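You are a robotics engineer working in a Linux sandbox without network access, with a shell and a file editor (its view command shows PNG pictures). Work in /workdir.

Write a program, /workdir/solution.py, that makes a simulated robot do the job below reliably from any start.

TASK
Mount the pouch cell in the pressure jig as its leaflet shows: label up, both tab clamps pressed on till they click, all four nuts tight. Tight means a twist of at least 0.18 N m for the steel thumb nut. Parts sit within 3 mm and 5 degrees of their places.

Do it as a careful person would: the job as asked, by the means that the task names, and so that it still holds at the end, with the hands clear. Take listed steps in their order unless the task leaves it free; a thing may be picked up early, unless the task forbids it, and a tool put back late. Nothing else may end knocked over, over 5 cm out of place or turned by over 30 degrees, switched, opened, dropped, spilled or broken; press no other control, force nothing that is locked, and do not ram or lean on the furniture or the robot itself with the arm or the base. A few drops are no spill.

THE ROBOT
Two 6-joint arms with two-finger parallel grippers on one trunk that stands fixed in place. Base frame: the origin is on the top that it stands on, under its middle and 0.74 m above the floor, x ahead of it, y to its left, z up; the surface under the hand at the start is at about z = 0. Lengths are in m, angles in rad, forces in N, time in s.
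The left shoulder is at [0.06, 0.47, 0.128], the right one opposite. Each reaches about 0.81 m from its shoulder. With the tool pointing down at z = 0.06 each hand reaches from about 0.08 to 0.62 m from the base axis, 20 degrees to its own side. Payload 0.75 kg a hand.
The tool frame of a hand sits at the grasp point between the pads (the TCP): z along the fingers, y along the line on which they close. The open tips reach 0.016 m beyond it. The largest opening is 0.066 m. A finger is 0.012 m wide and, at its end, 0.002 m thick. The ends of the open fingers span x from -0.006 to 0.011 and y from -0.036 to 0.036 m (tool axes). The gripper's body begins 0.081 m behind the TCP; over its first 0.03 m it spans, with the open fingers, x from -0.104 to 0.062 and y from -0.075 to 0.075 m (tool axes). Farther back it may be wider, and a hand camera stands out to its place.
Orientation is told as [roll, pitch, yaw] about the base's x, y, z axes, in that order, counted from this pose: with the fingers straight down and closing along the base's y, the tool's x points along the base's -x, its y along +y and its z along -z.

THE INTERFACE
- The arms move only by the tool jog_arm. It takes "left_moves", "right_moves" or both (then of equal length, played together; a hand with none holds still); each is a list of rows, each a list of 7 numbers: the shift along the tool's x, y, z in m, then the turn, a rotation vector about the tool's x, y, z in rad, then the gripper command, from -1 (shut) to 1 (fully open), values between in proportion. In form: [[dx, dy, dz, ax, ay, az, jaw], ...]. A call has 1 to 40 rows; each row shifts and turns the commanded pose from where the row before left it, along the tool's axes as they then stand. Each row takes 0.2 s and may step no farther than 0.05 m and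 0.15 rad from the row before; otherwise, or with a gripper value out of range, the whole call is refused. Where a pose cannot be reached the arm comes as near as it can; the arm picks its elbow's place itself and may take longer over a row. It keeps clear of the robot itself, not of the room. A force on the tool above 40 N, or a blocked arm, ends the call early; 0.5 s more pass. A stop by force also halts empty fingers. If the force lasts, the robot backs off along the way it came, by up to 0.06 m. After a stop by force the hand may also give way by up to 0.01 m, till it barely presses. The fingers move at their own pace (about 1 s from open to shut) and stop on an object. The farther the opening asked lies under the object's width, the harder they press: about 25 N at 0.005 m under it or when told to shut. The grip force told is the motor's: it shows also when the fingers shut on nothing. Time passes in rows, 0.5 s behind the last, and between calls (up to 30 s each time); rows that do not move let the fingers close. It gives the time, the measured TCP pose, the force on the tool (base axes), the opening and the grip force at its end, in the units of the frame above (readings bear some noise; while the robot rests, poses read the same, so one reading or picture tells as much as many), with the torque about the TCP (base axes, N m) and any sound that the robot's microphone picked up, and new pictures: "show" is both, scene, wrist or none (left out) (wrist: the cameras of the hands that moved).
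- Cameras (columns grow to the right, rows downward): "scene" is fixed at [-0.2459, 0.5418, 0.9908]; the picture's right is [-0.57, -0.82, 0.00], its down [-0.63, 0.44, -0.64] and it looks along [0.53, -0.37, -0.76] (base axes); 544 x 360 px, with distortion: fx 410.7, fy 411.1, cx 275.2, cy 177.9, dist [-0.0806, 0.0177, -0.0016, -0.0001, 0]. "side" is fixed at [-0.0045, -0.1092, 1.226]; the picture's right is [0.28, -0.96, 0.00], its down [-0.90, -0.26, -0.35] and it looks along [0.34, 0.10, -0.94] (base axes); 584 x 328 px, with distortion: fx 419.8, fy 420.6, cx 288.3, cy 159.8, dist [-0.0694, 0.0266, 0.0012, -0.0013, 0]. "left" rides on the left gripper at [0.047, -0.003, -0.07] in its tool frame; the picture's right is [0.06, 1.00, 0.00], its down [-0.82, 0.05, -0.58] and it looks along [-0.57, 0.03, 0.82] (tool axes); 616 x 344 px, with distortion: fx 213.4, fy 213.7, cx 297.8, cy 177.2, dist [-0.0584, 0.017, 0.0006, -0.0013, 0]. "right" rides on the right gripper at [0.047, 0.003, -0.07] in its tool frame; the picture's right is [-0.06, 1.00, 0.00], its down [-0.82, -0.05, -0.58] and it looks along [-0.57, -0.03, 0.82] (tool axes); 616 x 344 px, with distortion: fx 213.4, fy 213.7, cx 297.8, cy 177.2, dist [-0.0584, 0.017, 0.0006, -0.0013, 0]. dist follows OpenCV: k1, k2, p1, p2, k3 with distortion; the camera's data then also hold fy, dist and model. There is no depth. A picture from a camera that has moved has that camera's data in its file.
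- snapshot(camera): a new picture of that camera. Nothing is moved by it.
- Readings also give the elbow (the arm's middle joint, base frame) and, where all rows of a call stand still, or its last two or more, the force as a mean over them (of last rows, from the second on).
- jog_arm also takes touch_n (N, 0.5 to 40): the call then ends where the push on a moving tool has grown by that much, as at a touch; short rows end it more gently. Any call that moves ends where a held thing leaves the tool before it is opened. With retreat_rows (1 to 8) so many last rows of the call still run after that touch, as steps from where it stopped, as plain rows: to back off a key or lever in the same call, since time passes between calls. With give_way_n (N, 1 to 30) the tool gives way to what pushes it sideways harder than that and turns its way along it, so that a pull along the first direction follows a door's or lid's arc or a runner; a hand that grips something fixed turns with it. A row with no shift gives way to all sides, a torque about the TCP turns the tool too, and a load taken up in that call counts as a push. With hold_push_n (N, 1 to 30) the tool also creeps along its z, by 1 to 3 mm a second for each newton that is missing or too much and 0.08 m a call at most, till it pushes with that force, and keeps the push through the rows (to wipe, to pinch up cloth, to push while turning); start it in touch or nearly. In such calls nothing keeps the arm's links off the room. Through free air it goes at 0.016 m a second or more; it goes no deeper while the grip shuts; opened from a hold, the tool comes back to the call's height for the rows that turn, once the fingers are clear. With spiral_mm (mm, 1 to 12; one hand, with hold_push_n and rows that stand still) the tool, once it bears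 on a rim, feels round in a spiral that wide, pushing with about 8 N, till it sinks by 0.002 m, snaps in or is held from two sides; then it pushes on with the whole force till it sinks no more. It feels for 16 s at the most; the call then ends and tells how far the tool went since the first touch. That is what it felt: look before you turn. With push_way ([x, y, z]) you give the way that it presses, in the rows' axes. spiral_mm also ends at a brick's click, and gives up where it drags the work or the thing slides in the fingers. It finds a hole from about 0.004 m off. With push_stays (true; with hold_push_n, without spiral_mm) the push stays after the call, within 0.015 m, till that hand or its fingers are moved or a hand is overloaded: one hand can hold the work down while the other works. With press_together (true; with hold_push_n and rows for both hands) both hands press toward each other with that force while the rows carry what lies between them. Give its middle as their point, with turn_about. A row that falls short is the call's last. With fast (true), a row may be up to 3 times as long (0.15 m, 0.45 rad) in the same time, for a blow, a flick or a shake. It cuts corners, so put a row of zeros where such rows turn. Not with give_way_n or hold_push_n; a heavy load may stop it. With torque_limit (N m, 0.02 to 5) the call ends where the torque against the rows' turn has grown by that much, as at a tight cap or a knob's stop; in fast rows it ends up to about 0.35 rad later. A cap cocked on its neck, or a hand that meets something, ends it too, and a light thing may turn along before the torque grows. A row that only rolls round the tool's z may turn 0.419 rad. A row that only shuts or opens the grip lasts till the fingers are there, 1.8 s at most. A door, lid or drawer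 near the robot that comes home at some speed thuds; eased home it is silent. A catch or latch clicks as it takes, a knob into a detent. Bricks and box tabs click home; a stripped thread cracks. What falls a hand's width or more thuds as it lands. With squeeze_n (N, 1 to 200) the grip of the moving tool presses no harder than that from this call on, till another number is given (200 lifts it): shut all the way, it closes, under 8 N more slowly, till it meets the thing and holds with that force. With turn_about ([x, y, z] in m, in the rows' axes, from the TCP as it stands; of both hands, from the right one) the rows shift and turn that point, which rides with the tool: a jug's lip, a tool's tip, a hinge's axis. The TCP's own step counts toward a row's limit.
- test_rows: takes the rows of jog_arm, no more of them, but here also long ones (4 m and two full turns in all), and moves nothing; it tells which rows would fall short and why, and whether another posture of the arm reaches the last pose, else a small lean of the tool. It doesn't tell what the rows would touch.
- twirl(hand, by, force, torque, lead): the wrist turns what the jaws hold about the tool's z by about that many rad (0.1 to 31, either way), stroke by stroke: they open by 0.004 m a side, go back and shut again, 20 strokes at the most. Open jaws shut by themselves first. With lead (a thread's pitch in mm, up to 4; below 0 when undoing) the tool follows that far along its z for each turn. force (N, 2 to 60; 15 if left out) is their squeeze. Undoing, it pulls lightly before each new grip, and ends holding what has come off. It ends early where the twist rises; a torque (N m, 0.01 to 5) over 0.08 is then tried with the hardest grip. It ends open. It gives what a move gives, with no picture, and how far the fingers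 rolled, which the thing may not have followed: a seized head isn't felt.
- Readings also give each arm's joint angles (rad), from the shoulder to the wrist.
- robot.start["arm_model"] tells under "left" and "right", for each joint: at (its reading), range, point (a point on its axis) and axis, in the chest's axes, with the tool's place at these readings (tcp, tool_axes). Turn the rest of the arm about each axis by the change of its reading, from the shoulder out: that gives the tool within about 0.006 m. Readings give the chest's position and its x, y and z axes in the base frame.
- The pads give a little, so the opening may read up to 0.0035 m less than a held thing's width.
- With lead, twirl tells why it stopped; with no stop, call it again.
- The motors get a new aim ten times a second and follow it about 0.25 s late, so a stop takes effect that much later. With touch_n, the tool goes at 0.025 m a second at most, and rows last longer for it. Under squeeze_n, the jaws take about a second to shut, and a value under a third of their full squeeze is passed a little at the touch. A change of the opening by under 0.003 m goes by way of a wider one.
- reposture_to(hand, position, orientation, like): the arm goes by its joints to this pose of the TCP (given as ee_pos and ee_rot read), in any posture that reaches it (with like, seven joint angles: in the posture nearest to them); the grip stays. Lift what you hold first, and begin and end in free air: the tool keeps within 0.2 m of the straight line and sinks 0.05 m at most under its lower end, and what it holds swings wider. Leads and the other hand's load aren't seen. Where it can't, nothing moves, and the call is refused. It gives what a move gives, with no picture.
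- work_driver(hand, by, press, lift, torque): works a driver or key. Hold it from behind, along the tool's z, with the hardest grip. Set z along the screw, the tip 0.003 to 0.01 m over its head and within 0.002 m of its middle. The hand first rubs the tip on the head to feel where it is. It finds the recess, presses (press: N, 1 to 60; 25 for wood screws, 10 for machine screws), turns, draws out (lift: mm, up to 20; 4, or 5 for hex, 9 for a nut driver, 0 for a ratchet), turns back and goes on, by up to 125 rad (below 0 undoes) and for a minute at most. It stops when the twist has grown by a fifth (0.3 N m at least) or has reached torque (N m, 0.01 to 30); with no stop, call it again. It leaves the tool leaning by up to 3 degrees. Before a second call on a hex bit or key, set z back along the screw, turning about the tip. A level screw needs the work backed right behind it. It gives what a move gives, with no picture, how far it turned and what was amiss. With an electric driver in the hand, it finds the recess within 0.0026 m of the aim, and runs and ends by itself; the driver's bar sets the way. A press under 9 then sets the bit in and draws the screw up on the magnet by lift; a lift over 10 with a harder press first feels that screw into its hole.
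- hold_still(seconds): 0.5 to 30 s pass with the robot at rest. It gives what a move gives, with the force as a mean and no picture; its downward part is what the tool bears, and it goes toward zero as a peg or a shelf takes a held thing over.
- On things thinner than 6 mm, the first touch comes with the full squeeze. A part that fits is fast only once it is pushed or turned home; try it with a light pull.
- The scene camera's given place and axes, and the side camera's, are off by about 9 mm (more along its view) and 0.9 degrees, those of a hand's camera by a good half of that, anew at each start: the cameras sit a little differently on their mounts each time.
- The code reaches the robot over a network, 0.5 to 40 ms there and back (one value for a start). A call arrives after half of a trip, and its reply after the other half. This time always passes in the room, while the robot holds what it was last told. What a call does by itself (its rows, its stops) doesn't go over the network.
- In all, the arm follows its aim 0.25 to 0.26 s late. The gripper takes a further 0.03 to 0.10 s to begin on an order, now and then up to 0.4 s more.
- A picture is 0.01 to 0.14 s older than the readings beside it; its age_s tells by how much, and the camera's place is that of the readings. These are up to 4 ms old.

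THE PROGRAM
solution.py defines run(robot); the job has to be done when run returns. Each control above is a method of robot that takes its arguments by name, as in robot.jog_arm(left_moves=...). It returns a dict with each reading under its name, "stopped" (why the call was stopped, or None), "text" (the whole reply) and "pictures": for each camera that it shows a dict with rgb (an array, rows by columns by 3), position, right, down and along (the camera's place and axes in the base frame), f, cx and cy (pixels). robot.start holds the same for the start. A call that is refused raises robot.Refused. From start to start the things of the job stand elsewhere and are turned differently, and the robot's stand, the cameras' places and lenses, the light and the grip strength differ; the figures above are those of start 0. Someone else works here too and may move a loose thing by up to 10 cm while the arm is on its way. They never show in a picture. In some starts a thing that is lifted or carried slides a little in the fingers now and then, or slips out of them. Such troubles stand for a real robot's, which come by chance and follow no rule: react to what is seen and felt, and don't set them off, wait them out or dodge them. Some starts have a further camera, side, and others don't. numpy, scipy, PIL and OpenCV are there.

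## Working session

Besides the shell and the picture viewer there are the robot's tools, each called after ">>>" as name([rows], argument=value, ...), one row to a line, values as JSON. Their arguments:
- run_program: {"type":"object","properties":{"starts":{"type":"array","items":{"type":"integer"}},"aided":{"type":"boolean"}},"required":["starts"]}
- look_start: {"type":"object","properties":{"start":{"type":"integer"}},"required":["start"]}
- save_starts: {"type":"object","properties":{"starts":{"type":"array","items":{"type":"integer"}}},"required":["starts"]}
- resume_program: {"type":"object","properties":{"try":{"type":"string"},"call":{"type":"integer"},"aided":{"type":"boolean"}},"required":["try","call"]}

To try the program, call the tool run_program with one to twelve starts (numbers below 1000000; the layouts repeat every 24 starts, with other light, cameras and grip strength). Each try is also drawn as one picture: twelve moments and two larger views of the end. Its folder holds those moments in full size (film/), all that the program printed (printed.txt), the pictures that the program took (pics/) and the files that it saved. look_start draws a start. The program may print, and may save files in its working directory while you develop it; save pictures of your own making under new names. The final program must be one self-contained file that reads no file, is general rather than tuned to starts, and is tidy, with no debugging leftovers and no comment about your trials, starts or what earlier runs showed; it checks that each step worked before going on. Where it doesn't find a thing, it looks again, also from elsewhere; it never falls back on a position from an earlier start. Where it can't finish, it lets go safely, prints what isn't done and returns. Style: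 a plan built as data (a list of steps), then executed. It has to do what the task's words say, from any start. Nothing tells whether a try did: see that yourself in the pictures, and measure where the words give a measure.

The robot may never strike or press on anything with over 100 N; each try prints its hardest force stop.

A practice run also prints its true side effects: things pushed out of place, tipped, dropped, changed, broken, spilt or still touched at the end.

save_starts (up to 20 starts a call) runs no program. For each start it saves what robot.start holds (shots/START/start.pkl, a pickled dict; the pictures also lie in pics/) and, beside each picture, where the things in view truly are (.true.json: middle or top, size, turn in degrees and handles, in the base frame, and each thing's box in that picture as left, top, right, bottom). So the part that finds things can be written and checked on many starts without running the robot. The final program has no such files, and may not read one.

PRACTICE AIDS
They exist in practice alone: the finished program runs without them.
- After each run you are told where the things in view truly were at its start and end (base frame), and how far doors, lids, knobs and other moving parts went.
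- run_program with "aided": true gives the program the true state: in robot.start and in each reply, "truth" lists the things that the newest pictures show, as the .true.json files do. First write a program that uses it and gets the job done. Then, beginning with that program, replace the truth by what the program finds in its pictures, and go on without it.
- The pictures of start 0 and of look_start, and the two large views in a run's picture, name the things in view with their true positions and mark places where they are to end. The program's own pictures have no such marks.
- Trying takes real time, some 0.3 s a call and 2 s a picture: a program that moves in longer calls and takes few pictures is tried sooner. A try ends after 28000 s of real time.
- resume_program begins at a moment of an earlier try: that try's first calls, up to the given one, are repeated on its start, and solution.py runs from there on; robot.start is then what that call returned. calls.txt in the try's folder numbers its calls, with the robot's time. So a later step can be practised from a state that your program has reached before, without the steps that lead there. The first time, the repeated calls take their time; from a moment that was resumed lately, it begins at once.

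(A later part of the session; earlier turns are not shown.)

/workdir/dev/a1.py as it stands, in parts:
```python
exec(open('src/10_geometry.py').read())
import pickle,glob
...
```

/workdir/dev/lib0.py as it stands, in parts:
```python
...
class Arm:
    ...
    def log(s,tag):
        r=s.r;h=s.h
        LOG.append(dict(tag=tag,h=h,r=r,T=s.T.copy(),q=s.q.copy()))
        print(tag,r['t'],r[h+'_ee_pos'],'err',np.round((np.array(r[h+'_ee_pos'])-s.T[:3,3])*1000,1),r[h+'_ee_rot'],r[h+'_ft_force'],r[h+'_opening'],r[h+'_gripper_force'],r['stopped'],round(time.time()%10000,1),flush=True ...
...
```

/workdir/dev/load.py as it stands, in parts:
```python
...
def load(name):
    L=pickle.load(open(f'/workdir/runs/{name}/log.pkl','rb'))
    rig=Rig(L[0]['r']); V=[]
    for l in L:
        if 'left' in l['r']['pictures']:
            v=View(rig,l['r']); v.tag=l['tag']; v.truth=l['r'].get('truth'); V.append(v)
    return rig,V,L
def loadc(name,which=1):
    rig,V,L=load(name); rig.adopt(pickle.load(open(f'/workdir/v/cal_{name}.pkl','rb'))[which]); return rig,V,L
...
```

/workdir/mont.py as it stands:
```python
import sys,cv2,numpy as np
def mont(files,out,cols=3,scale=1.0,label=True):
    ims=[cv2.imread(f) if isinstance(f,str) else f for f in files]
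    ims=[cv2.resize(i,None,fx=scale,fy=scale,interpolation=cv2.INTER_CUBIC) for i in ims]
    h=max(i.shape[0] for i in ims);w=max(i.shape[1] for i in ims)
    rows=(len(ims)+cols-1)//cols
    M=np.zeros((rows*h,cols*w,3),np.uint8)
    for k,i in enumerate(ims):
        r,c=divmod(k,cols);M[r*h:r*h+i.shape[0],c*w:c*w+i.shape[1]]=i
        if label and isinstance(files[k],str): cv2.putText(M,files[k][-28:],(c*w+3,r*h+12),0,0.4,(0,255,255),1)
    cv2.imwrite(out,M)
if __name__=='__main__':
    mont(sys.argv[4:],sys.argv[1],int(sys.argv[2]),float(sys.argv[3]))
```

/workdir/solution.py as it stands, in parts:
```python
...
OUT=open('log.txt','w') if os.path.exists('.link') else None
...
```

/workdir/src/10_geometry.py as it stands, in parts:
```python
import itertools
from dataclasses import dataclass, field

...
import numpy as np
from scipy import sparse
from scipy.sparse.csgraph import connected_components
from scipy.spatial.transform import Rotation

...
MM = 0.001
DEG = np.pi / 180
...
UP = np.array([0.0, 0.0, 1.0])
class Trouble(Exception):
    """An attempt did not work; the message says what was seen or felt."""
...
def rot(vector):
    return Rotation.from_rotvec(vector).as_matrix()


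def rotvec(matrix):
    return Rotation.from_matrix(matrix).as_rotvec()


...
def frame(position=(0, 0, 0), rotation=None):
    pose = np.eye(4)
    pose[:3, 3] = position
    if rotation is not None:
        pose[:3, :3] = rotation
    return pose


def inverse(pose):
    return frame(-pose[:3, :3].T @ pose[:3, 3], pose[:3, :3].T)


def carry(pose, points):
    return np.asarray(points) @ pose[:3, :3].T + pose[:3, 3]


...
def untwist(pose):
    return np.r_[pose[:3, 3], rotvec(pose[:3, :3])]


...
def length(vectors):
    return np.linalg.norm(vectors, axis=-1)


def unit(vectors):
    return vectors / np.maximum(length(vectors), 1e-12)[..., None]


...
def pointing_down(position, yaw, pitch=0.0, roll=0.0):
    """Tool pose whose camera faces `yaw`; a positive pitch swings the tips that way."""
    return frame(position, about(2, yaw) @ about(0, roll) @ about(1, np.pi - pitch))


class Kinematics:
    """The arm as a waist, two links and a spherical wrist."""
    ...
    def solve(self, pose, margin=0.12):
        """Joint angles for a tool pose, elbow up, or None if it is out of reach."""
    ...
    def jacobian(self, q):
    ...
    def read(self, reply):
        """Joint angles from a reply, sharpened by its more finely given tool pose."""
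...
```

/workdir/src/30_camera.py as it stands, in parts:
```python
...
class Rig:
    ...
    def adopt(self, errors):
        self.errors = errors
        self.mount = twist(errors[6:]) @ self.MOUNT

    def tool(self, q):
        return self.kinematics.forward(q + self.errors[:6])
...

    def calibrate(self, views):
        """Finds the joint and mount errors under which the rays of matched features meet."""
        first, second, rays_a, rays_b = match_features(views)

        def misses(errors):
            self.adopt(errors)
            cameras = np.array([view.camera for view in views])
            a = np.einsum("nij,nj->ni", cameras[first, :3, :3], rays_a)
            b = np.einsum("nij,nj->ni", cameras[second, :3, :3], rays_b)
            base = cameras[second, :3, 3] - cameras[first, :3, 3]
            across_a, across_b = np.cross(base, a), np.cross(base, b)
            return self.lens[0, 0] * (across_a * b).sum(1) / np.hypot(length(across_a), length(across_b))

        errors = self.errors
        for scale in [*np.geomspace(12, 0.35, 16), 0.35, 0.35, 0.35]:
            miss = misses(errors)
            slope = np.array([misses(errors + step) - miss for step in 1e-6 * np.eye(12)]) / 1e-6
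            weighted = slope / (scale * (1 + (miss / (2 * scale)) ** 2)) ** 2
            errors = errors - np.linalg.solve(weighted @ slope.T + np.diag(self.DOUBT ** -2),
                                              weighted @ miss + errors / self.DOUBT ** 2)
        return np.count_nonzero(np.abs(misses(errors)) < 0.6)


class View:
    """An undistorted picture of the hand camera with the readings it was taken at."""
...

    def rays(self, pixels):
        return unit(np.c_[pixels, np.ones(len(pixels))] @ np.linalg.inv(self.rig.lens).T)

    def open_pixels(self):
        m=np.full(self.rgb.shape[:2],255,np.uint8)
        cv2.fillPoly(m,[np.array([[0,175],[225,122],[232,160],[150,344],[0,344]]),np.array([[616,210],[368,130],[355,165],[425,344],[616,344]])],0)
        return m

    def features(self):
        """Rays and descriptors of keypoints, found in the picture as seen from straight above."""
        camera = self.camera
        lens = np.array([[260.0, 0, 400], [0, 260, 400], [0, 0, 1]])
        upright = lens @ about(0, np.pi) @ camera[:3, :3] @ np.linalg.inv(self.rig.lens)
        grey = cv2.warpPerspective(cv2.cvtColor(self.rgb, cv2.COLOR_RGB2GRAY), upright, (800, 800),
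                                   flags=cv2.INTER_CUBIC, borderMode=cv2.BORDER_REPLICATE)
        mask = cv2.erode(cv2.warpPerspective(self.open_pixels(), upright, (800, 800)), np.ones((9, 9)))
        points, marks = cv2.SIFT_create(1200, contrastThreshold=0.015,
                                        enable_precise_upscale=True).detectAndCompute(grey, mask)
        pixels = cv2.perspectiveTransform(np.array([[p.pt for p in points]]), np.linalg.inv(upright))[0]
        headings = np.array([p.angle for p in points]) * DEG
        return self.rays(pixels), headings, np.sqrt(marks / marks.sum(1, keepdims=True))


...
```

View /workdir/v/a.png

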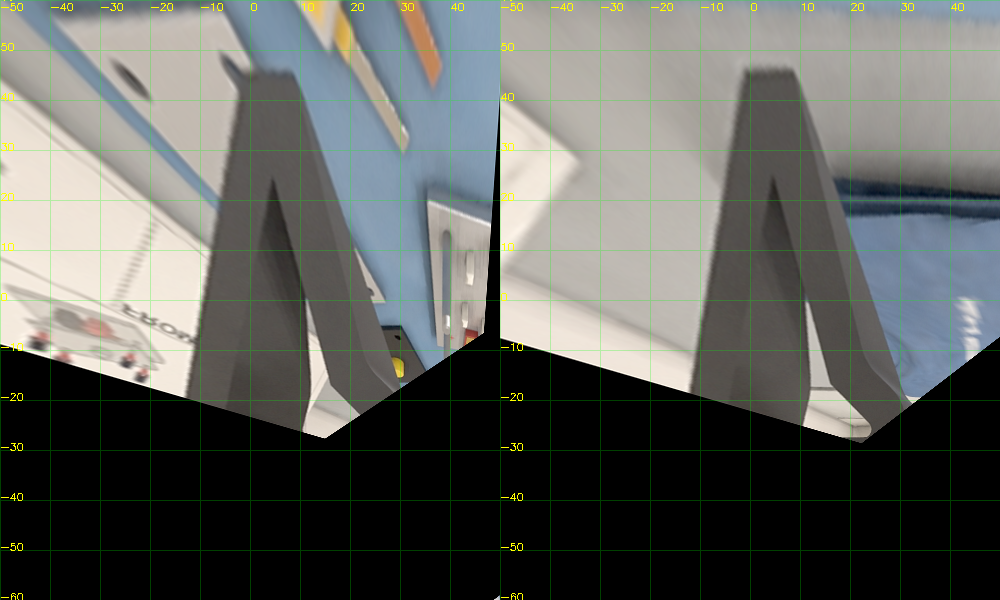

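View /workdir/v/b.png

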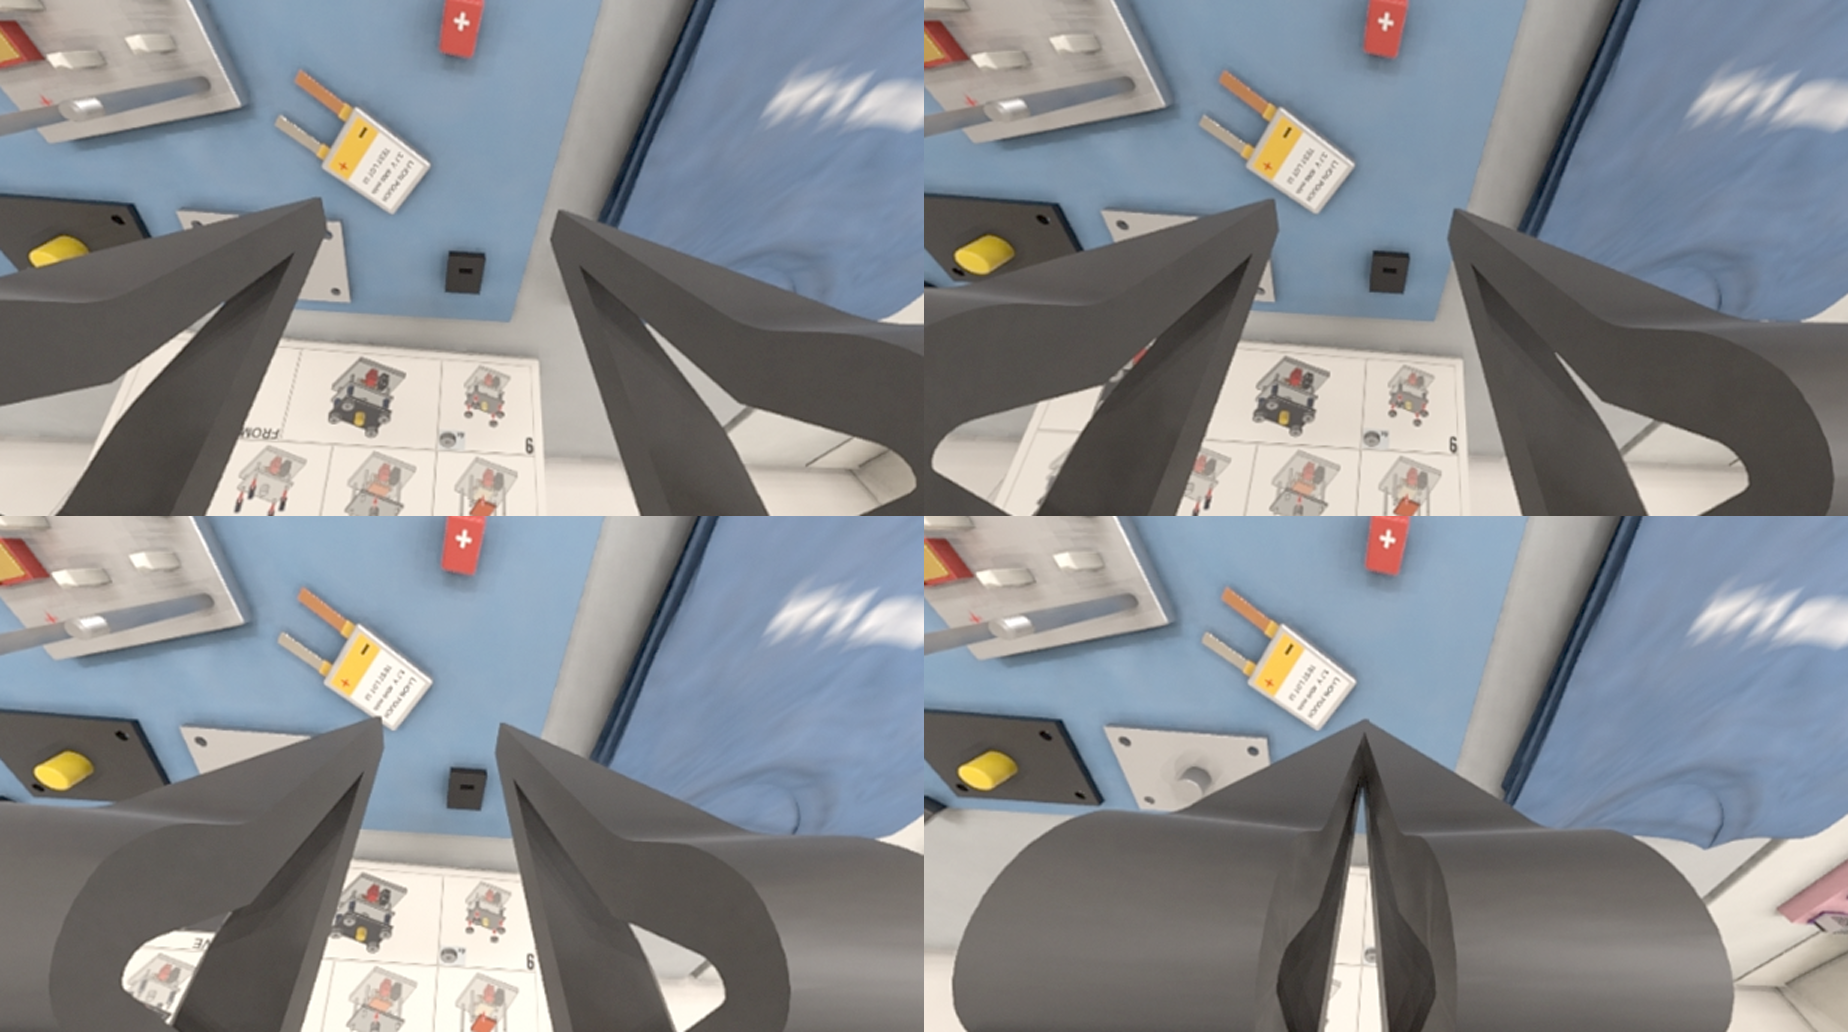

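```bash
cd /workdir && python - <<'EOF'
import re
s=open('src/10_geometry.py').read()
s=s.replace("""from scipy import sparse
from scipy.sparse.csgraph import connected_components
""","").replace("import itertools\n","import functools\nimport itertools\n")
open('src/10_geometry.py','w').write(s)
s=open('src/30_camera.py').read()
a=s.index("    def open_pixels"); b=s.index("    def features")
s=s[:a]+'''    def open_pixels(self):
        return self.rig.beside_fingers(round(self.opening / MM))

    def pixels(self, points):
        """Where points show, and whether that is in the picture and clear of the fingers."""
        projection = self.projection
        image = points @ projection[:, :3].T + projection[:, 3]
        pixels = image[:, :2] / np.maximum(image[:, 2:], 1e-3)
        column, row = np.clip(pixels, 0, np.array(self.rig.size) - 1).round().astype(int).T
        return pixels, (image[:, 2] > 0.02) & (self.open_pixels()[row, column] > 0)

    def sample(self, pixels):
        flat = pixels.reshape(len(pixels), -1, 2).astype(np.float32)
        colours = cv2.remap(self.rgb, flat, None, cv2.INTER_CUBIC, borderMode=cv2.BORDER_REPLICATE)
        return colours.reshape(*pixels.shape[:-1], 3).astype(np.float32)

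'''+s[b:]
s=s.replace('''    def rays(self, pixels):
        return unit(np.c_[pixels, np.ones(len(pixels))] @ np.linalg.inv(self.rig.lens).T)

''','').replace("self.rays(pixels)","self.rig.rays(pixels)")
s=s.replace('''    def calibrate(self''','''    def rays(self, pixels):
        return unit(np.c_[pixels, np.ones(len(pixels))] @ np.linalg.inv(self.lens).T)

    def beside_fingers(self, opening_mm):
        """Mask of the pixels that the fingers leave free."""
        if opening_mm not in self.masks:
            mask = np.zeros(self.size[::-1], np.uint8)
            mask[3:-3, 3:-3] = 255
            rim = 4 if self.errors.any() else 24
            for piece in fingers(opening_mm).pieces:
                image = carry(inverse(self.mount), piece.points) @ self.lens.T
                image = image[image[:, 2] > 0.004]
                outline = cv2.convexHull((image[:, :2] / image[:, 2:]).round().astype(np.int32))
                cv2.fillConvexPoly(mask, outline, 0)
                cv2.polylines(mask, [outline], True, 0, rim)
            self.masks[opening_mm] = mask
        return self.masks[opening_mm]

    def calibrate(self''').replace('''@ self.MOUNT
''','''@ self.MOUNT
        self.masks = {}
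''')
open('src/30_camera.py','w').write(s)
EOF
cat > src/20_shapes.py <<'EOF'


# ---------------------------------------------------------------- shapes

@dataclass
class Piece:
    """A convex solid or a flat mark, sampled along its edges and over its faces."""
    colour: str
    planes: np.ndarray
    points: np.ndarray
    tangents: np.ndarray
    radii: np.ndarray
    spots: np.ndarray


def fractions(size, step):
    count = max(1, int(size / step + 0.63))
    return ((np.arange(count) + 0.5) / count)[:, None]


def face_spots(a, b, c, d):
    step = np.clip(np.sqrt(length(b - a) * length(d - a)) / 5, 2 * MM, 8 * MM)
    along, across = fractions(length(b - a), step), fractions(length(d - a), step)[:, None]
    return ((a + along * (b - a)) * (1 - across) + (d + along * (c - d)) * across).reshape(-1, 3)


def face_planes(bottom, top):
    corners = np.vstack([bottom, bottom[:1], top[:1]])
    normals = np.vstack([unit(np.cross(np.roll(bottom, -1, 0) - bottom, top - bottom)), -UP, UP])
    return np.c_[normals, -(normals * corners).sum(1)]


def side_faces(bottom, top):
    return list(zip(bottom, np.roll(bottom, -1, 0), np.roll(top, -1, 0), top))


def rectangle(x, y, z):
    (x0, x1), (y0, y1) = sorted(x), sorted(y)
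    return MM * np.array([[x0, y0, z], [x1, y0, z], [x1, y1, z], [x0, y1, z]])


def block(colour, x, y, z, top=None):
    """A box from its ranges in mm; `top` gives other x and y ranges at the upper end."""
    bottom, top = rectangle(x, y, z[0]), rectangle(*(top or (x, y)), z[1])
    lines, faces, planes = list(zip(top, np.roll(top, -1, 0))), [top], np.zeros((0, 4))
    if z[1] > z[0]:
        lines += [*zip(bottom, np.roll(bottom, -1, 0)), *zip(bottom, top)]
        faces += [bottom, *side_faces(bottom, top)]
        planes = face_planes(bottom, top)
    runs = [a + fractions(length(b - a), 2 * MM + length(b - a) / 60) * (b - a) for a, b in lines]
    tangents = np.repeat([unit(b - a) for a, b in lines], [len(run) for run in runs], axis=0)
    return Piece(colour, planes, np.vstack(runs), tangents, np.zeros(len(tangents)),
                 np.vstack([face_spots(*face) for face in faces]))


def barrel(colour, centre, radius, z):
    """An upright cylinder in mm; its outline is given by points of the axis with a radius."""
    def spokes(count):
        angles = np.arange(count) * 2 * np.pi / count
        return np.c_[np.cos(angles), np.sin(angles), np.zeros(count)]

    rim = spokes(4 * int(3.1 + radius / 2.5))
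    bottom, top, radius = MM * np.r_[centre, z[0]], MM * np.r_[centre, z[1]], MM * radius
    lid = radius * np.vstack([0.3 * spokes(3), 0.65 * spokes(len(rim) // 2)])
    if z[1] == z[0]:
        return Piece(colour, np.zeros((0, 4)), top + radius * rim, np.cross(UP, rim), np.zeros(len(rim)), top + lid)
    axis = bottom + fractions(length(top - bottom), 3 * MM) * (top - bottom)
    ring = radius * spokes(12)
    return Piece(colour, face_planes(bottom + ring, top + ring),
                 np.vstack([bottom + radius * rim, top + radius * rim, axis, axis]),
                 np.vstack([np.cross(UP, rim)] * 2 + [UP] * 2 * len(axis)),
                 np.repeat([0, radius, -radius], [2 * len(rim), len(axis), len(axis)]),
                 np.vstack([bottom + lid, top + lid, (axis[::2, None] + ring).reshape(-1, 3)]))


def patch(colour, x, y, z):
    return block(colour, x, y, (z, z))


def disc(colour, centre, radius, z):
    return barrel(colour, centre, radius, (z, z))


def span(middle, half):
    return middle - half, middle + half


class Shape:
    """Pieces joined to one rigid thing."""

    def __init__(self, *pieces):
        self.pieces = pieces
        for name in ("planes", "points", "tangents", "radii"):
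            setattr(self, name, np.concatenate([getattr(piece, name) for piece in pieces]))
        self.firsts = np.cumsum([0] + [len(piece.planes) for piece in pieces if len(piece.planes)])[:-1]
        spots = [piece.spots[~painted_over(piece.spots, pieces[i + 1:])] for i, piece in enumerate(pieces)]
        self.spots = np.vstack(spots)
        self.colours = np.repeat([piece.colour for piece in pieces], [len(group) for group in spots])
        self.skin = np.vstack([self.points[self.radii == 0], self.spots])
        self.size = length(self.skin).max()

    def heights(self, points):
        return (points @ self.planes[:, :3].T + self.planes[:, 3]).astype(np.float32)

    def distance(self, points):
        """About how far points lie outside the shape."""
        return np.maximum.reduceat(self.heights(points), self.firsts, axis=1).min(1)

    def hides(self, points, eye):
        """Whether the shape stands between each point and the eye."""
        here, there = self.heights(points) + np.float32(0.1 * MM), self.heights(eye)
        crossing = here / (here - there + np.float32(1e-12))
        enters = np.where(here > 0, np.where(there > 0, np.float32(2), crossing), 0)
        leaves = np.where((here <= 0) & (there > 0), crossing, 1)
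        return (np.maximum.reduceat(enters, self.firsts, axis=1)
                < np.minimum.reduceat(leaves, self.firsts, axis=1)).any(1)

    def outline(self, eye):
        """The edge points, with those of cylinders where the eye sees their sides."""
        toward = (eye - self.points) * [1, 1, 0]
        sine = np.clip(np.abs(self.radii) / np.maximum(length(toward), 1e-6), 0, 1)[:, None]
        toward = unit(toward)
        return (self.points + np.abs(self.radii)[:, None] * sine * toward
                + self.radii[:, None] * np.sqrt(1 - sine ** 2) * toward[:, [1, 0, 2]] * [-1, 1, 0])


def painted_over(spots, later_pieces):
    """Which spots lie under one of the flat marks among the later pieces."""
    covered = np.zeros(len(spots), bool)
    for piece in later_pieces:
        if not len(piece.planes):
            low, high = piece.points.min(0) - 0.6 * MM, piece.points.max(0) + 0.6 * MM
            covered |= ((spots > low) & (spots < high)).all(1)
    return covered
EOF
cat > src/25_parts.py <<'EOF'


@functools.cache
def fingers(opening_mm):
    pieces = []
    for side in (-1, 1):
        tip, middle, root = (side * (opening_mm / 2 + np.array(y)) for y in ((0, 1), (2, 22), (3, 34)))
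        pieces += [block("", (-13, 23), middle, (-48, 16), top=((-1.2, 8.2), tip)),
                   block("", (-19, 33), root, (-81, -53), top=((-14, 31), middle))]
    return Shape(*pieces)
EOF
cat > src/40_fit.py <<'EOF'


# ---------------------------------------------------------------- fitting shapes to pictures

def in_sight(view, points, blockers):
    """Pixels of points, and which of them none of the (shape, pose) blockers hides."""
    pixels, seen = view.pixels(points)
    eye = view.camera[:3, 3]
    for shape, pose in blockers:
        ahead = unit(points - eye)
        near = seen & (length(np.cross(ahead, pose[:3, 3] - eye)) < shape.size)
        if near.any():
            back = inverse(pose)
            seen[near] = ~shape.hides(carry(back, points[near]), carry(back, eye))
    return pixels, seen


def find_edges(view, shape, pose, blockers, reach):
    """Searches across each visible edge point, `reach` pixels either way.

    Gives each point's motion in pixels per change of pose, and the offsets and weights of the edges met.
    """
    camera = view.camera
    eye = camera[:3, 3]
    points = carry(pose, shape.outline(carry(inverse(pose), eye)))
    pixels, seen = in_sight(view, points, [(shape, pose), *blockers])
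    normals = np.cross(unit(points - eye), shape.tangents @ pose[:3, :3].T)
    seen &= length(normals) > 0.2
    steps = np.arange(-2 * reach - 2, 2 * reach + 3) / 2
    if not seen.any():
        return np.zeros((0, 6)), np.zeros((0, len(steps) - 4)), np.zeros((0, len(steps) - 4)), seen
    points, pixels, normals = points[seen], pixels[seen], normals[seen]
    across = normals @ camera[:3, :2]
    gain = view.rig.lens[0, 0] / ((points - eye) @ camera[:3, 2] * length(across))
    slopes = gain[:, None] * np.c_[normals, np.cross(points - pose[:3, 3], normals)]
    across = unit(across)[:, None, None]
    strips = view.sample(pixels[:, None, None] + across * steps[:, None]
                         + across[..., ::-1] * [-1, 1] * np.array([-1.0, 0, 1])[:, None, None])
    profile = strips.mean(1)
    change = ((profile[:, 2:] - profile[:, :-2]) ** 2).mean(2)
    aslant = ((strips[:, 2] - strips[:, 0])[:, 1:-1] ** 2).mean(2)
    strength = np.sqrt(np.maximum(change - aslant, 0))
    before, peak, after = strength[:, :-2], strength[:, 1:-1], strength[:, 2:]
    offsets = steps[2:-2] + np.clip(0.25 * (after - before) / np.maximum(2 * peak - before - after, 1e-6), -1, 1)
    contrast = (peak / (2.5 + 0.04 * profile[:, 2:-2].mean(2))) ** 2
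    return slopes, offsets, contrast / (1 + contrast) * (peak > before) * (peak >= after), seen


def fit(shape, pose, views, blockers, doubt, reaches=(6, 3, 2)):
    """The pose near the given one at which the shape's edges lie on those of the pictures.

    `doubt` is the covariance of the given pose, as shift and turn in base axes.
    """
    guess, firmness = pose, np.linalg.inv(doubt)
    for reach in reaches:
        found = [find_edges(view, shape, pose, blockers, reach) for view in views]
        slopes, offsets, weights = (np.vstack([each[i] for each in found]) for i in range(3))
        strayed = np.r_[(pose - guess)[:3, 3], rotvec(pose[:3, :3] @ guess[:3, :3].T)]
        change = np.zeros(6)
        for width in np.geomspace(reach / 2, max(0.5, reach / 6), 8):
            shares = weights * np.exp(-0.5 * ((offsets - (slopes @ change)[:, None]) / width) ** 2)
            total = shares.sum(1) + 1e-9
            weighted = slopes.T * total / (total + 0.2) / (2 * width) ** 2
            change = np.linalg.solve(weighted @ slopes + firmness,
                                     weighted @ ((shares * offsets).sum(1) / total) - firmness @ strayed)
        pose = frame(pose[:3, 3] + change[:3], rot(change[3:]) @ pose[:3, :3])
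    return pose


def edge_support(shape, pose, views, blockers):
    """The share of the visible edge points that lie on an edge of the pictures."""
    found = [find_edges(view, shape, pose, blockers, 2) for view in views]
    offsets, weights = (np.vstack([each[i] for each in found]) for i in (1, 2))
    return (weights * np.exp(-0.5 * (offsets / 0.7) ** 2)).max(1).sum() / (len(offsets) + 5)


def doubt_of(sideways_mm, up_mm, tilt_deg, turn_deg):
    return np.diag(np.r_[MM * np.array([sideways_mm, sideways_mm, up_mm]),
                         DEG * np.array([tilt_deg, tilt_deg, turn_deg])] ** 2)
EOF
cat >> dev/load.py <<'EOF'
def draw(v,items,scale=3,crop=True,blockers=(),size=None):
    im=cv2.resize(v.rgb[:,:,::-1],None,fx=scale,fy=scale,interpolation=cv2.INTER_CUBIC);allp=[]
    for sh,P in items:
        pts=carry(P,sh.outline(carry(inverse(P),v.camera[:3,3])))
        px,seen=in_sight(v,pts,[*items,*blockers]);allp+=list(px[seen])
        for u in px[seen]: cv2.circle(im,tuple(int(a) for a in np.round(((u+.5)*scale-.5)*16)),12,(0,255,0),-1,cv2.LINE_AA,4)
    if crop and allp:
        a=np.array(allp);c=(a.min(0)+a.max(0))/2;r=(a.max(0)-a.min(0)).max()/2+8
        im=cv2.getRectSubPix(im,(int(2*r*scale),)*2,tuple(c*scale))
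    if size: im=cv2.resize(im,(size,size),interpolation=cv2.INTER_AREA)
    return im
def fitdims(make,dims,cases,fixed=(),rounds=(3,2,2,2,2),sd=2.):
    """cases: list of [pose,views]; joint fit of poses and dimensions"""
    keys=[k for k in dims if k not in fixed];dims=dict(dims);n=len(keys)
    for reach in rounds:
        mk=lambda d,v:make(**d,**({'w':v.opening/MM} if 'w' in make.__code__.co_varnames[:make.__code__.co_argcount] else {}))
        A=[];O=[];W=[];cache={}
        for ci,(P,views) in enumerate(cases):
            for v in views:
                key=round(v.opening,4) if 'w' in make.__code__.co_varnames[:make.__code__.co_argcount] else 0
                if key not in cache: cache[key]=(mk(dims,v),[mk({**dims,k:dims[k]+1e-5},v) for k in keys])
                sh,sh2=cache[key]
                s,o,w,seen=find_edges(v,sh,P,[],reach);eye=carry(inverse(P),v.camera[:3,3])
                a=np.zeros((len(s),n+6*len(cases)));a[:,n+6*ci:n+6*ci+6]=s;o0=sh.outline(eye)
                for j,t in enumerate(sh2): a[:,j]=(((t.outline(eye)-o0)[seen]@P[:3,:3].T)*s[:,:3]).sum(1)/1e-5
                A.append(a);O.append(o);W.append(w)
        A,O,W=map(np.vstack,(A,O,W));x=np.zeros(A.shape[1]);pr=np.diag(np.r_[[sd**-2]*n,([1e4]*3+[100]*3)*len(cases)])
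        for width in np.geomspace(reach/2,.5,10):
            sh_=W*np.exp(-.5*((O-(A@x)[:,None])/width)**2);t=sh_.sum(1)+1e-9;B=A.T*t/(t+.2)/(2*width)**2
            x=np.linalg.solve(B@A+pr,B@((sh_*O).sum(1)/t))
        for j,k in enumerate(keys): dims[k]+=x[j]
        for ci,c in enumerate(cases):
            d=x[n+6*ci:n+6*ci+6];c[0]=frame(c[0][:3,3]+d[:3],rot(d[3:])@c[0][:3,:3])
    e=np.sqrt(np.diag(np.linalg.inv(B@A+pr)))
    print(' '.join(f'{k}={dims[k]:.2f}({e[j]:.2f})' for j,k in enumerate(keys)))
    return dims
EOF
cat > dev/t4.py <<'EOF'
from load import *
def make(w,x0,x1,X0,X1,t0,t1,T0,T1,tip):
    ps=[block('',(X0,X1),s*(w/2+np.array([T0,T1])),(-40,tip),top=((x0,x1),s*(w/2+np.array([t0,t1])))) for s in(-1,1)]
    for p in ps:
        k=p.points[:,2]>-.0395;p.points,p.tangents,p.radii=p.points[k],p.tangents[k],p.radii[k]
    return Shape(*ps)
cases=[]
for s in (0,9,16):
    rig,V,L=loadc(f'006_start{s}');J=[v for v in V if v.tag=='jaw']
    for v in J: v.q=J[0].q;v.open_pixels=lambda:np.pad(np.full((338,610),255,np.uint8),3)
    cases.append([J[0].tool,J])
d=fitdims(make,dict(x0=-1.2,x1=8.2,X0=-11,X1=21,t0=0,t1=1,T0=2,T1=14,tip=16),cases,rounds=(12,12,8,8,4,2,2,2))
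for P,J in cases: print(untwist(inverse(J[0].tool)@P)*1000,[v.opening for v in J])
mont([draw(v,[(make(v.opening/MM,**d),P)],2,False)[200:,200:1000] for P,J in cases[:2] for v in J[::2]],'v/a.png',3,0.8)
EOF
OMP_NUM_THREADS=1 python dev/t4.py
```

```text
x0=-3.65(1.11) x1=6.55(1.08) X0=-12.43(1.13) X1=26.57(1.25) t0=-0.25(0.06) t1=1.22(0.15) T0=4.78(0.17) T1=25.93(0.80) tip=11.13(1.63)
[  0.7   0.    4.8   3.9 180.2  -2.1] [0.066, 0.0498, 0.0329, 0.0173, 0.0]
[  0.5  -0.1   4.9   4.3 181.    4.5] [0.066, 0.0502, 0.033, 0.0169, 0.0]
[  0.6  -0.1   4.9   3.2 180.5   1.8] [0.0661, 0.0501, 0.033, 0.0172, 0.0]
```

View /workdir/v/a.png

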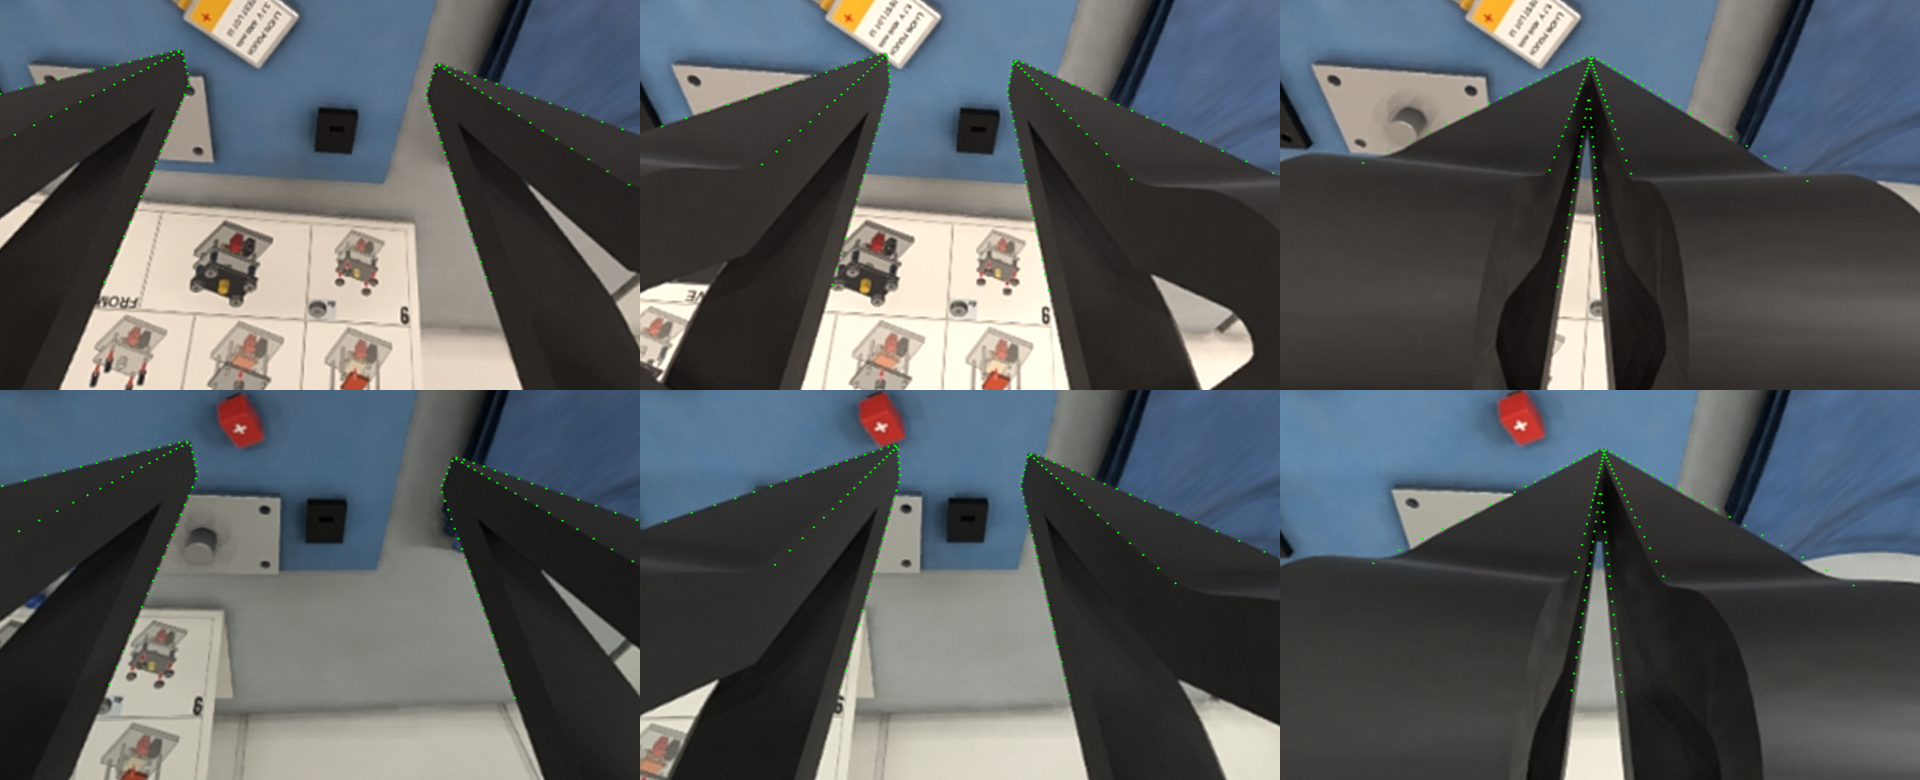

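```bash
cd /workdir && cat > dev/t5.py <<'EOF'
from load import *
np.set_printoptions(precision=2)
for n in ['006_start0','006_start9','006_start16','007_start1','007_start2','007_start3','007_start20']:
    L=pickle.load(open(f'runs/{n}/log.pkl','rb'));k=Kinematics(L[0]['r'])
    E=[];T=[]
    for l in L:
        if l['tag']!='fric':continue
        r=l['r'];q=k.read(r);J=k.jacobian(q)
        E.append(k.solve(l['T'],0)-q);T.append(-J.T@np.r_[r['left_ft_force'],r['left_torque']])
    E=np.array(E);T=np.array(T)
    f=np.array([np.polyfit(E[:,j],T[:,j],1) for j in range(6)])
    print(n,'K',f[:,0],'off',f[:,1],'res',(T-E*f[:,0]-f[:,1]).std(0),'sdE',E.std(0)*1000,'meanE',E.mean(0)*1000)
print(L[-1]['r']['text'])
print(np.c_[np.diff([l['q'] for l in L if l['tag']=='fric'],axis=0)*1000,E[1:]*1000].round(0))
EOF
OMP_NUM_THREADS=1 python dev/t5.py
```

```text
006_start0 K [ 26.09  34.11 171.15  21.36  65.85  -1.49] off [ 0.09 -0.34 -0.35 -0.15  0.29 -0.01] res [0.2  0.64 1.66 0.14 1.22 0.03] sdE [3.94 7.9  6.75 3.44 5.25 3.69] meanE [-2.35 -4.47  0.06  7.54 -3.95 -3.31]
006_start9 K [ 55.16  30.05 292.87   3.65  15.55   4.98] off [-0.01 -0.17 -0.65  0.01  0.21 -0.  ] res [0.19 0.64 1.21 0.12 1.36 0.02] sdE [2.52 8.62 6.11 2.96 3.2  3.26] meanE [ 0.16 -3.47  2.47 -0.88 -2.95  0.93]
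006_start16 K [  4.73  29.4  164.06  26.77 -21.91   2.97] off [ 0.01  0.12 -1.25 -0.    0.06 -0.02] res [0.19 0.69 1.54 0.13 1.24 0.03] sdE [2.73 9.22 8.07 3.68 5.34 3.79] meanE [  5.54 -15.54   7.54   0.33  -5.91   4.63]
007_start1 K [ 32.2   56.65 218.2   22.71  55.96   3.47] off [ 0.08  0.39  2.25  0.03  0.26 -0.01] res [0.14 0.87 1.57 0.12 1.34 0.04] sdE [3.89 9.56 7.35 3.55 3.5  3.78] meanE [ -0.89 -14.12  -9.91  -0.87   0.01   0.37]
007_start2 K [ 22.74  61.14 276.74  21.61 -34.65   0.94] off [0.14 0.44 1.96 0.05 0.05 0.  ] res [0.23 0.94 0.84 0.14 1.31 0.03] sdE [ 3.35 10.66  7.52  3.98  4.54  3.49] meanE [ -1.49 -14.65  -7.59   0.1   -1.74  -1.37]
007_start3 K [ 33.46  60.65 280.49  26.45  67.51   4.67] off [ 0.06  0.55  2.03 -0.04  0.32 -0.  ] res [0.2  0.76 1.14 0.11 1.26 0.03] sdE [2.65 9.71 6.   2.7  4.11 2.92] meanE [ -0.58 -14.5   -7.09   1.64  -2.16  -1.1 ]
007_start20 K [ 22.82  74.31 238.87  16.46  15.47   3.47] off [ 0.02  0.68  1.74  0.01  0.24 -0.  ] res [0.21 0.84 1.32 0.14 1.23 0.03] sdE [ 2.49 10.09  7.16  2.77  3.95  3.35] meanE [ -0.52 -14.9   -7.42  -0.75  -1.09  -0.39]
t: 51.8
left_ee_pos: [0.3143, 0.2132, 0.1739]
left_ee_rot: [0.021, -0.029, -0.803]
left_ft_force: [0.2, -0.4, -5.8]
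left_torque: [0.06, 0.18, 0.06]
left_opening: 0.0661
left_gripper_force: 0.0
left_joint angles: [0.801, 0.003, 0.0, 1.751, -0.021, 1.36, 0.002]
left_elbow: [0.1026, 0.4237, 0.4297]
right_ee_pos: [0.3963, -0.4692, 0.2688]
right_ee_rot: [-0.005, 0.012, 0.002]
right_ft_force: [0.3, -0.6, 0.6]
right_torque: [0.0, 0.05, 0.01]
right_opening: 0.0661
right_gripper_force: 0.1
right_joint angles: [0.005, -0.061, 0.0, 1.506, -0.005, 1.709, 0.002]
right_elbow: [0.1038, -0.4694, 0.4305]
left joints allow a turn about the tool's z of: [2.967, -2.967]
chest position: [0.0001, -0.0, 0.128]
chest axes: [[1.0, 0.0, 0.0], [0.0, 1.0, 0.0], [0.0, 0.0, 1.0]]
[[ 24.  22. -27. -27.  -2.  -6.  -1.  -5. -13.  -1.  -3.  -4.]
 [-73. -23. -11.  11.   2.  -7.  -2. -22. -22.   1.   3.   0.]
 [ 55.  25.  22.  42.  -2.  13.   1.  -4.  -2.  -1.   1.   1.]
 [ 10. -19. -12. -46.   4.  -3.   1. -23. -13.  -4.   1.  -4.]
 [-38.  -6.  12.  29.  13.   3.   1. -27.  -2.   1.  -1.   3.]
 [  7.   2.  19.  19. -29.  23.   3. -24.   0.   0.  -3.   2.]
 [ 40.  18. -10. -36.  54.   9.   1.  -8.  -8.   0.   3.  -2.]
 [  9.  11.   2. -18. -29. -26.   2.  -2.  -6.  -1.  -3.   1.]
 [-62. -18.   1.  38. -24. -26.  -1. -20.  -6.   2.  -2.  -2.]
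 [ 17. -31.  26. -24.  30.   8.   1. -22.  -1.  -3.   0.   3.]
 [ 40.  50. -22. -34.  -6.  19.   2.  -2. -16.  -4.  -3.   4.]
 [-12. -39.  24.  18. -14.   5.  -2. -22.  -2.  -1.  -2.   6.]
 [-19.  52. -33.  14.   6. -41.  -4.  -2. -17.   4.   3.  -5.]
 [-27. -27.   8.  39.  -8.  56.  -5. -26.  -9.   6.  -3.  -2.]
 [ 20.  19. -20. -41.  20. -13.   1.  -7. -18.  -4.   4.  -6.]
 [ 31.  -6.  34.  40.  20.   4.   3. -14.  -2.  -1.   5.   4.]
 [-50. -50. -50. -50. -50. -50.  -3. -27. -10.  -4.  -8.  -0.]
 [ 50.  50.  50.  50.  50.  50.  -2.  -8.   7.  -1.   4.  -1.]
 [-50. -50. -50. -50. -50. -50.  -7. -28. -12.  -2.  -8.  -7.]
 [ 50.  50.  50.  50.  50.  50.  -0.   1.   2.   4.  -1.   2.]
 [-50. -50. -50. -50. -50. -50.  -1. -28.  -8.  -4. -10.  -2.]]
```

```bash
cd /workdir && python - <<'EOF'
import pickle
L=pickle.load(open('runs/007_start20/log.pkl','rb'))
print([l['r']['right_ee_pos'] for l in L[::9]])
EOF
cat > src/60_arm.py <<'EOF'


# ---------------------------------------------------------------- moving the arm

WIDEST = 0.066


class Arm:
    """Drives the soft, sticking joints to true tool poses."""

    STICKING = 0.001 * np.array([2.0, 10.0, 7.5, 2.5, 3.5, 3.0])

    def __init__(self, robot):
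        self.robot = robot
        self.rig = Rig(robot.start)
        self.jaws = WIDEST
        self.take(robot.start)
        self.aim = self.q

    def take(self, reply):
        self.reply = reply
        self.q = self.rig.kinematics.read(reply)
        self.opening = reply[HAND + "_opening"]
        if reply["stopped"] or "now the measured" in reply["text"]:
            self.aim = self.q

    @property
    def tool(self):
        return self.rig.tool(self.q)

    def joints(self, pose):
        q = self.rig.joints(pose, 0.04)
        if q is None:
            raise Trouble("the arm does not reach the pose it needs")
        return q

    def play(self, aims, **options):
        """One row for each set of joint angles."""
        forward = self.rig.kinematics.forward
        poses = [forward(q) for q in [self.aim, *aims]]
        jaw = float(np.clip(2 * self.jaws / WIDEST - 1, -1, 1))
        rows = [[*untwist(inverse(a) @ b).tolist(), jaw] for a, b in zip(poses, poses[1:])]
        self.aim = aims[-1]
        self.take(self.robot.jog_arm(**{HAND + "_moves": rows}, **options))

    def look(self):
        return View(self.rig, {**self.reply, "pictures": self.robot.snapshot(camera=HAND)["pictures"]})

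    def swing(self, *poses, step=0.04, turn=0.36):
        """Moves quickly through poses, by the joints."""
        aims = [self.aim]
        for pose in poses:
            start, goal = aims[-1], self.joints(pose)
            way = [self.rig.tool(q) for q in np.linspace(start, goal, 9)]
            hops = np.array([untwist(inverse(a) @ b) for a, b in zip(way, way[1:])])
            count = int(8 * max(length(hops[:, :3]).max() / step, length(hops[:, 3:]).max() / turn)) + 1
            aims += list(np.linspace(start, goal, count + 1)[1:])
        lead = self.lead(goal - start)
        aims[-1:] = [goal + lead, goal + lead, goal]
        for first in range(1, len(aims), 40):
            self.play(aims[first:first + 40], fast=True)
            if self.reply["stopped"]:
                raise Trouble("the arm was stopped on its way: " + self.reply["stopped"])

    def lead(self, change):
        """How far the aim must lead each joint to make it move by that change."""
        return self.STICKING * np.clip(change / 0.001, -1, 1)
EOF
cat > build.py <<'EOF'
"""build.py [extra files]: concatenates src/*.py (+ extras) into solution.py"""
import sys,glob
open('solution.py','w').write(''.join(open(f).read() for f in sorted(glob.glob('src/*.py'))+sys.argv[1:]))
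EOF
cat > dev/rec.py <<'EOF'


# ---- DEV recorder
import pickle, time, traceback
np.set_printoptions(precision=1, suppress=True, linewidth=200)
LOG = []; TAG = ['']; OUT = open('log.txt', 'w'); PK = open('calls.pkl', 'wb'); NCALL=[0]
def log(*a): print(*a, file=OUT, flush=True)
class Rec:
    def __init__(s, robot):
        s._r = robot; s.start = robot.start; s.Refused = robot.Refused; s.last = robot.start
        pickle.dump(dict(tag='start', name='start', kw={}, r=robot.start), PK)
    def __getattr__(s, name):
        def call(**kw):
            r = getattr(s._r, name)(**kw); NCALL[0]+=1
            if 'left_ee_pos' in r: s.last = r
            pickle.dump(dict(tag=TAG[0], name=name, kw=kw, r={**s.last, **r}), PK); PK.flush()
            return r
        return call
SURVEY0=[(-0.05,0.42,0.22,0,-0.2,0),(-0.2,0.22,0.2,-0.3,-0.45,0),(-0.75,0.22,0.22,0,-0.45,0),(-1.3,0.22,0.2,-0.2,-0.4,0),(-1.3,0.42,0.2,0.0,-0.25,0),(-1.1,0.50,0.2,0.0,-0.1,0),(-0.82,0.54,0.2,0,0.08,0),(-0.45,0.46,0.22,0,-0.2,0),(-0.8,0.36,0.3,0,-0.15,0),
(-1.0,0.5,0.18,1.2,-0.1,-0.25),(-0.7,0.42,0.2,2.7,-0.1,0),(-0.75,0.34,0.17,1.2,-0.2,0.3),(-0.5,0.45,0.18,-1.3,-0.1,0.25),(-0.75,0.42,0.2,-2.2,-0.1,0)]
def survey0(arm):
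    TAG[0]='survey';V=[]
    for a,r,z,t,p,ro in SURVEY0:
        arm.swing(pointing_down([.06+r*np.cos(a),.47+r*np.sin(a),z],a+t,p,ro));V.append(arm.look())
    return V
EOF
cat > dev/x1.py <<'EOF'
def run(robot):
    robot=Rec(robot);arm=Arm(robot);survey0(arm)
    rng=np.random.default_rng(1);k=arm.rig.kinematics
    for trial in range(12):
        T=pointing_down([0.3+rng.uniform(-.06,.06),0.21+rng.uniform(-.06,.06),0.17],-0.8+rng.uniform(-1,1))
        TAG[0]='swing';arm.swing(T);g=arm.joints(T);mode=trial%4
        log('mode',mode)
        for it in range(6):
            e=g-arm.q;log('E',mode,it,*np.round(e*1000,2),*np.round((T-arm.tool)[:3,3]*1000,2))
            TAG[0]='settle'
            if it==5: break
            if mode==0: arm.aim=g-0.5*e;l=arm.lead(e);arm.play([g+l,g+l,g])
            if mode==1: arm.aim=g-0.8*e;l=arm.lead(e)*0.8;arm.play([g+l,g+l,g])
            if mode==2: arm.aim=g-0.5*e;l=arm.lead(e)*0.7;arm.play([g+l,g+l,g+l,g])
            if mode==3:
                arm.aim=g-0.7*e;l=arm.STICKING*np.sign(e);arm.play([g+l*a for a in(1.6,-1.5,1.4,-1.3,1.2,-1.1,1,-.8,0)])
    TAG[0]='idle'
    for i in range(10):
        arm.play([arm.aim]*3);log('idle',(g-arm.q)*1000,arm.reply['left_mean force'])
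EOF
python build.py dev/rec.py dev/x1.py && python -c "import solution" ; rm -f log.txt calls.pkl
```

```text
[[0.3964, -0.4693, 0.2692], [0.3963, -0.4693, 0.2688], [0.3963, -0.4693, 0.2687], [0.3963, -0.4692, 0.2688], [0.3963, -0.4692, 0.2688]]
```

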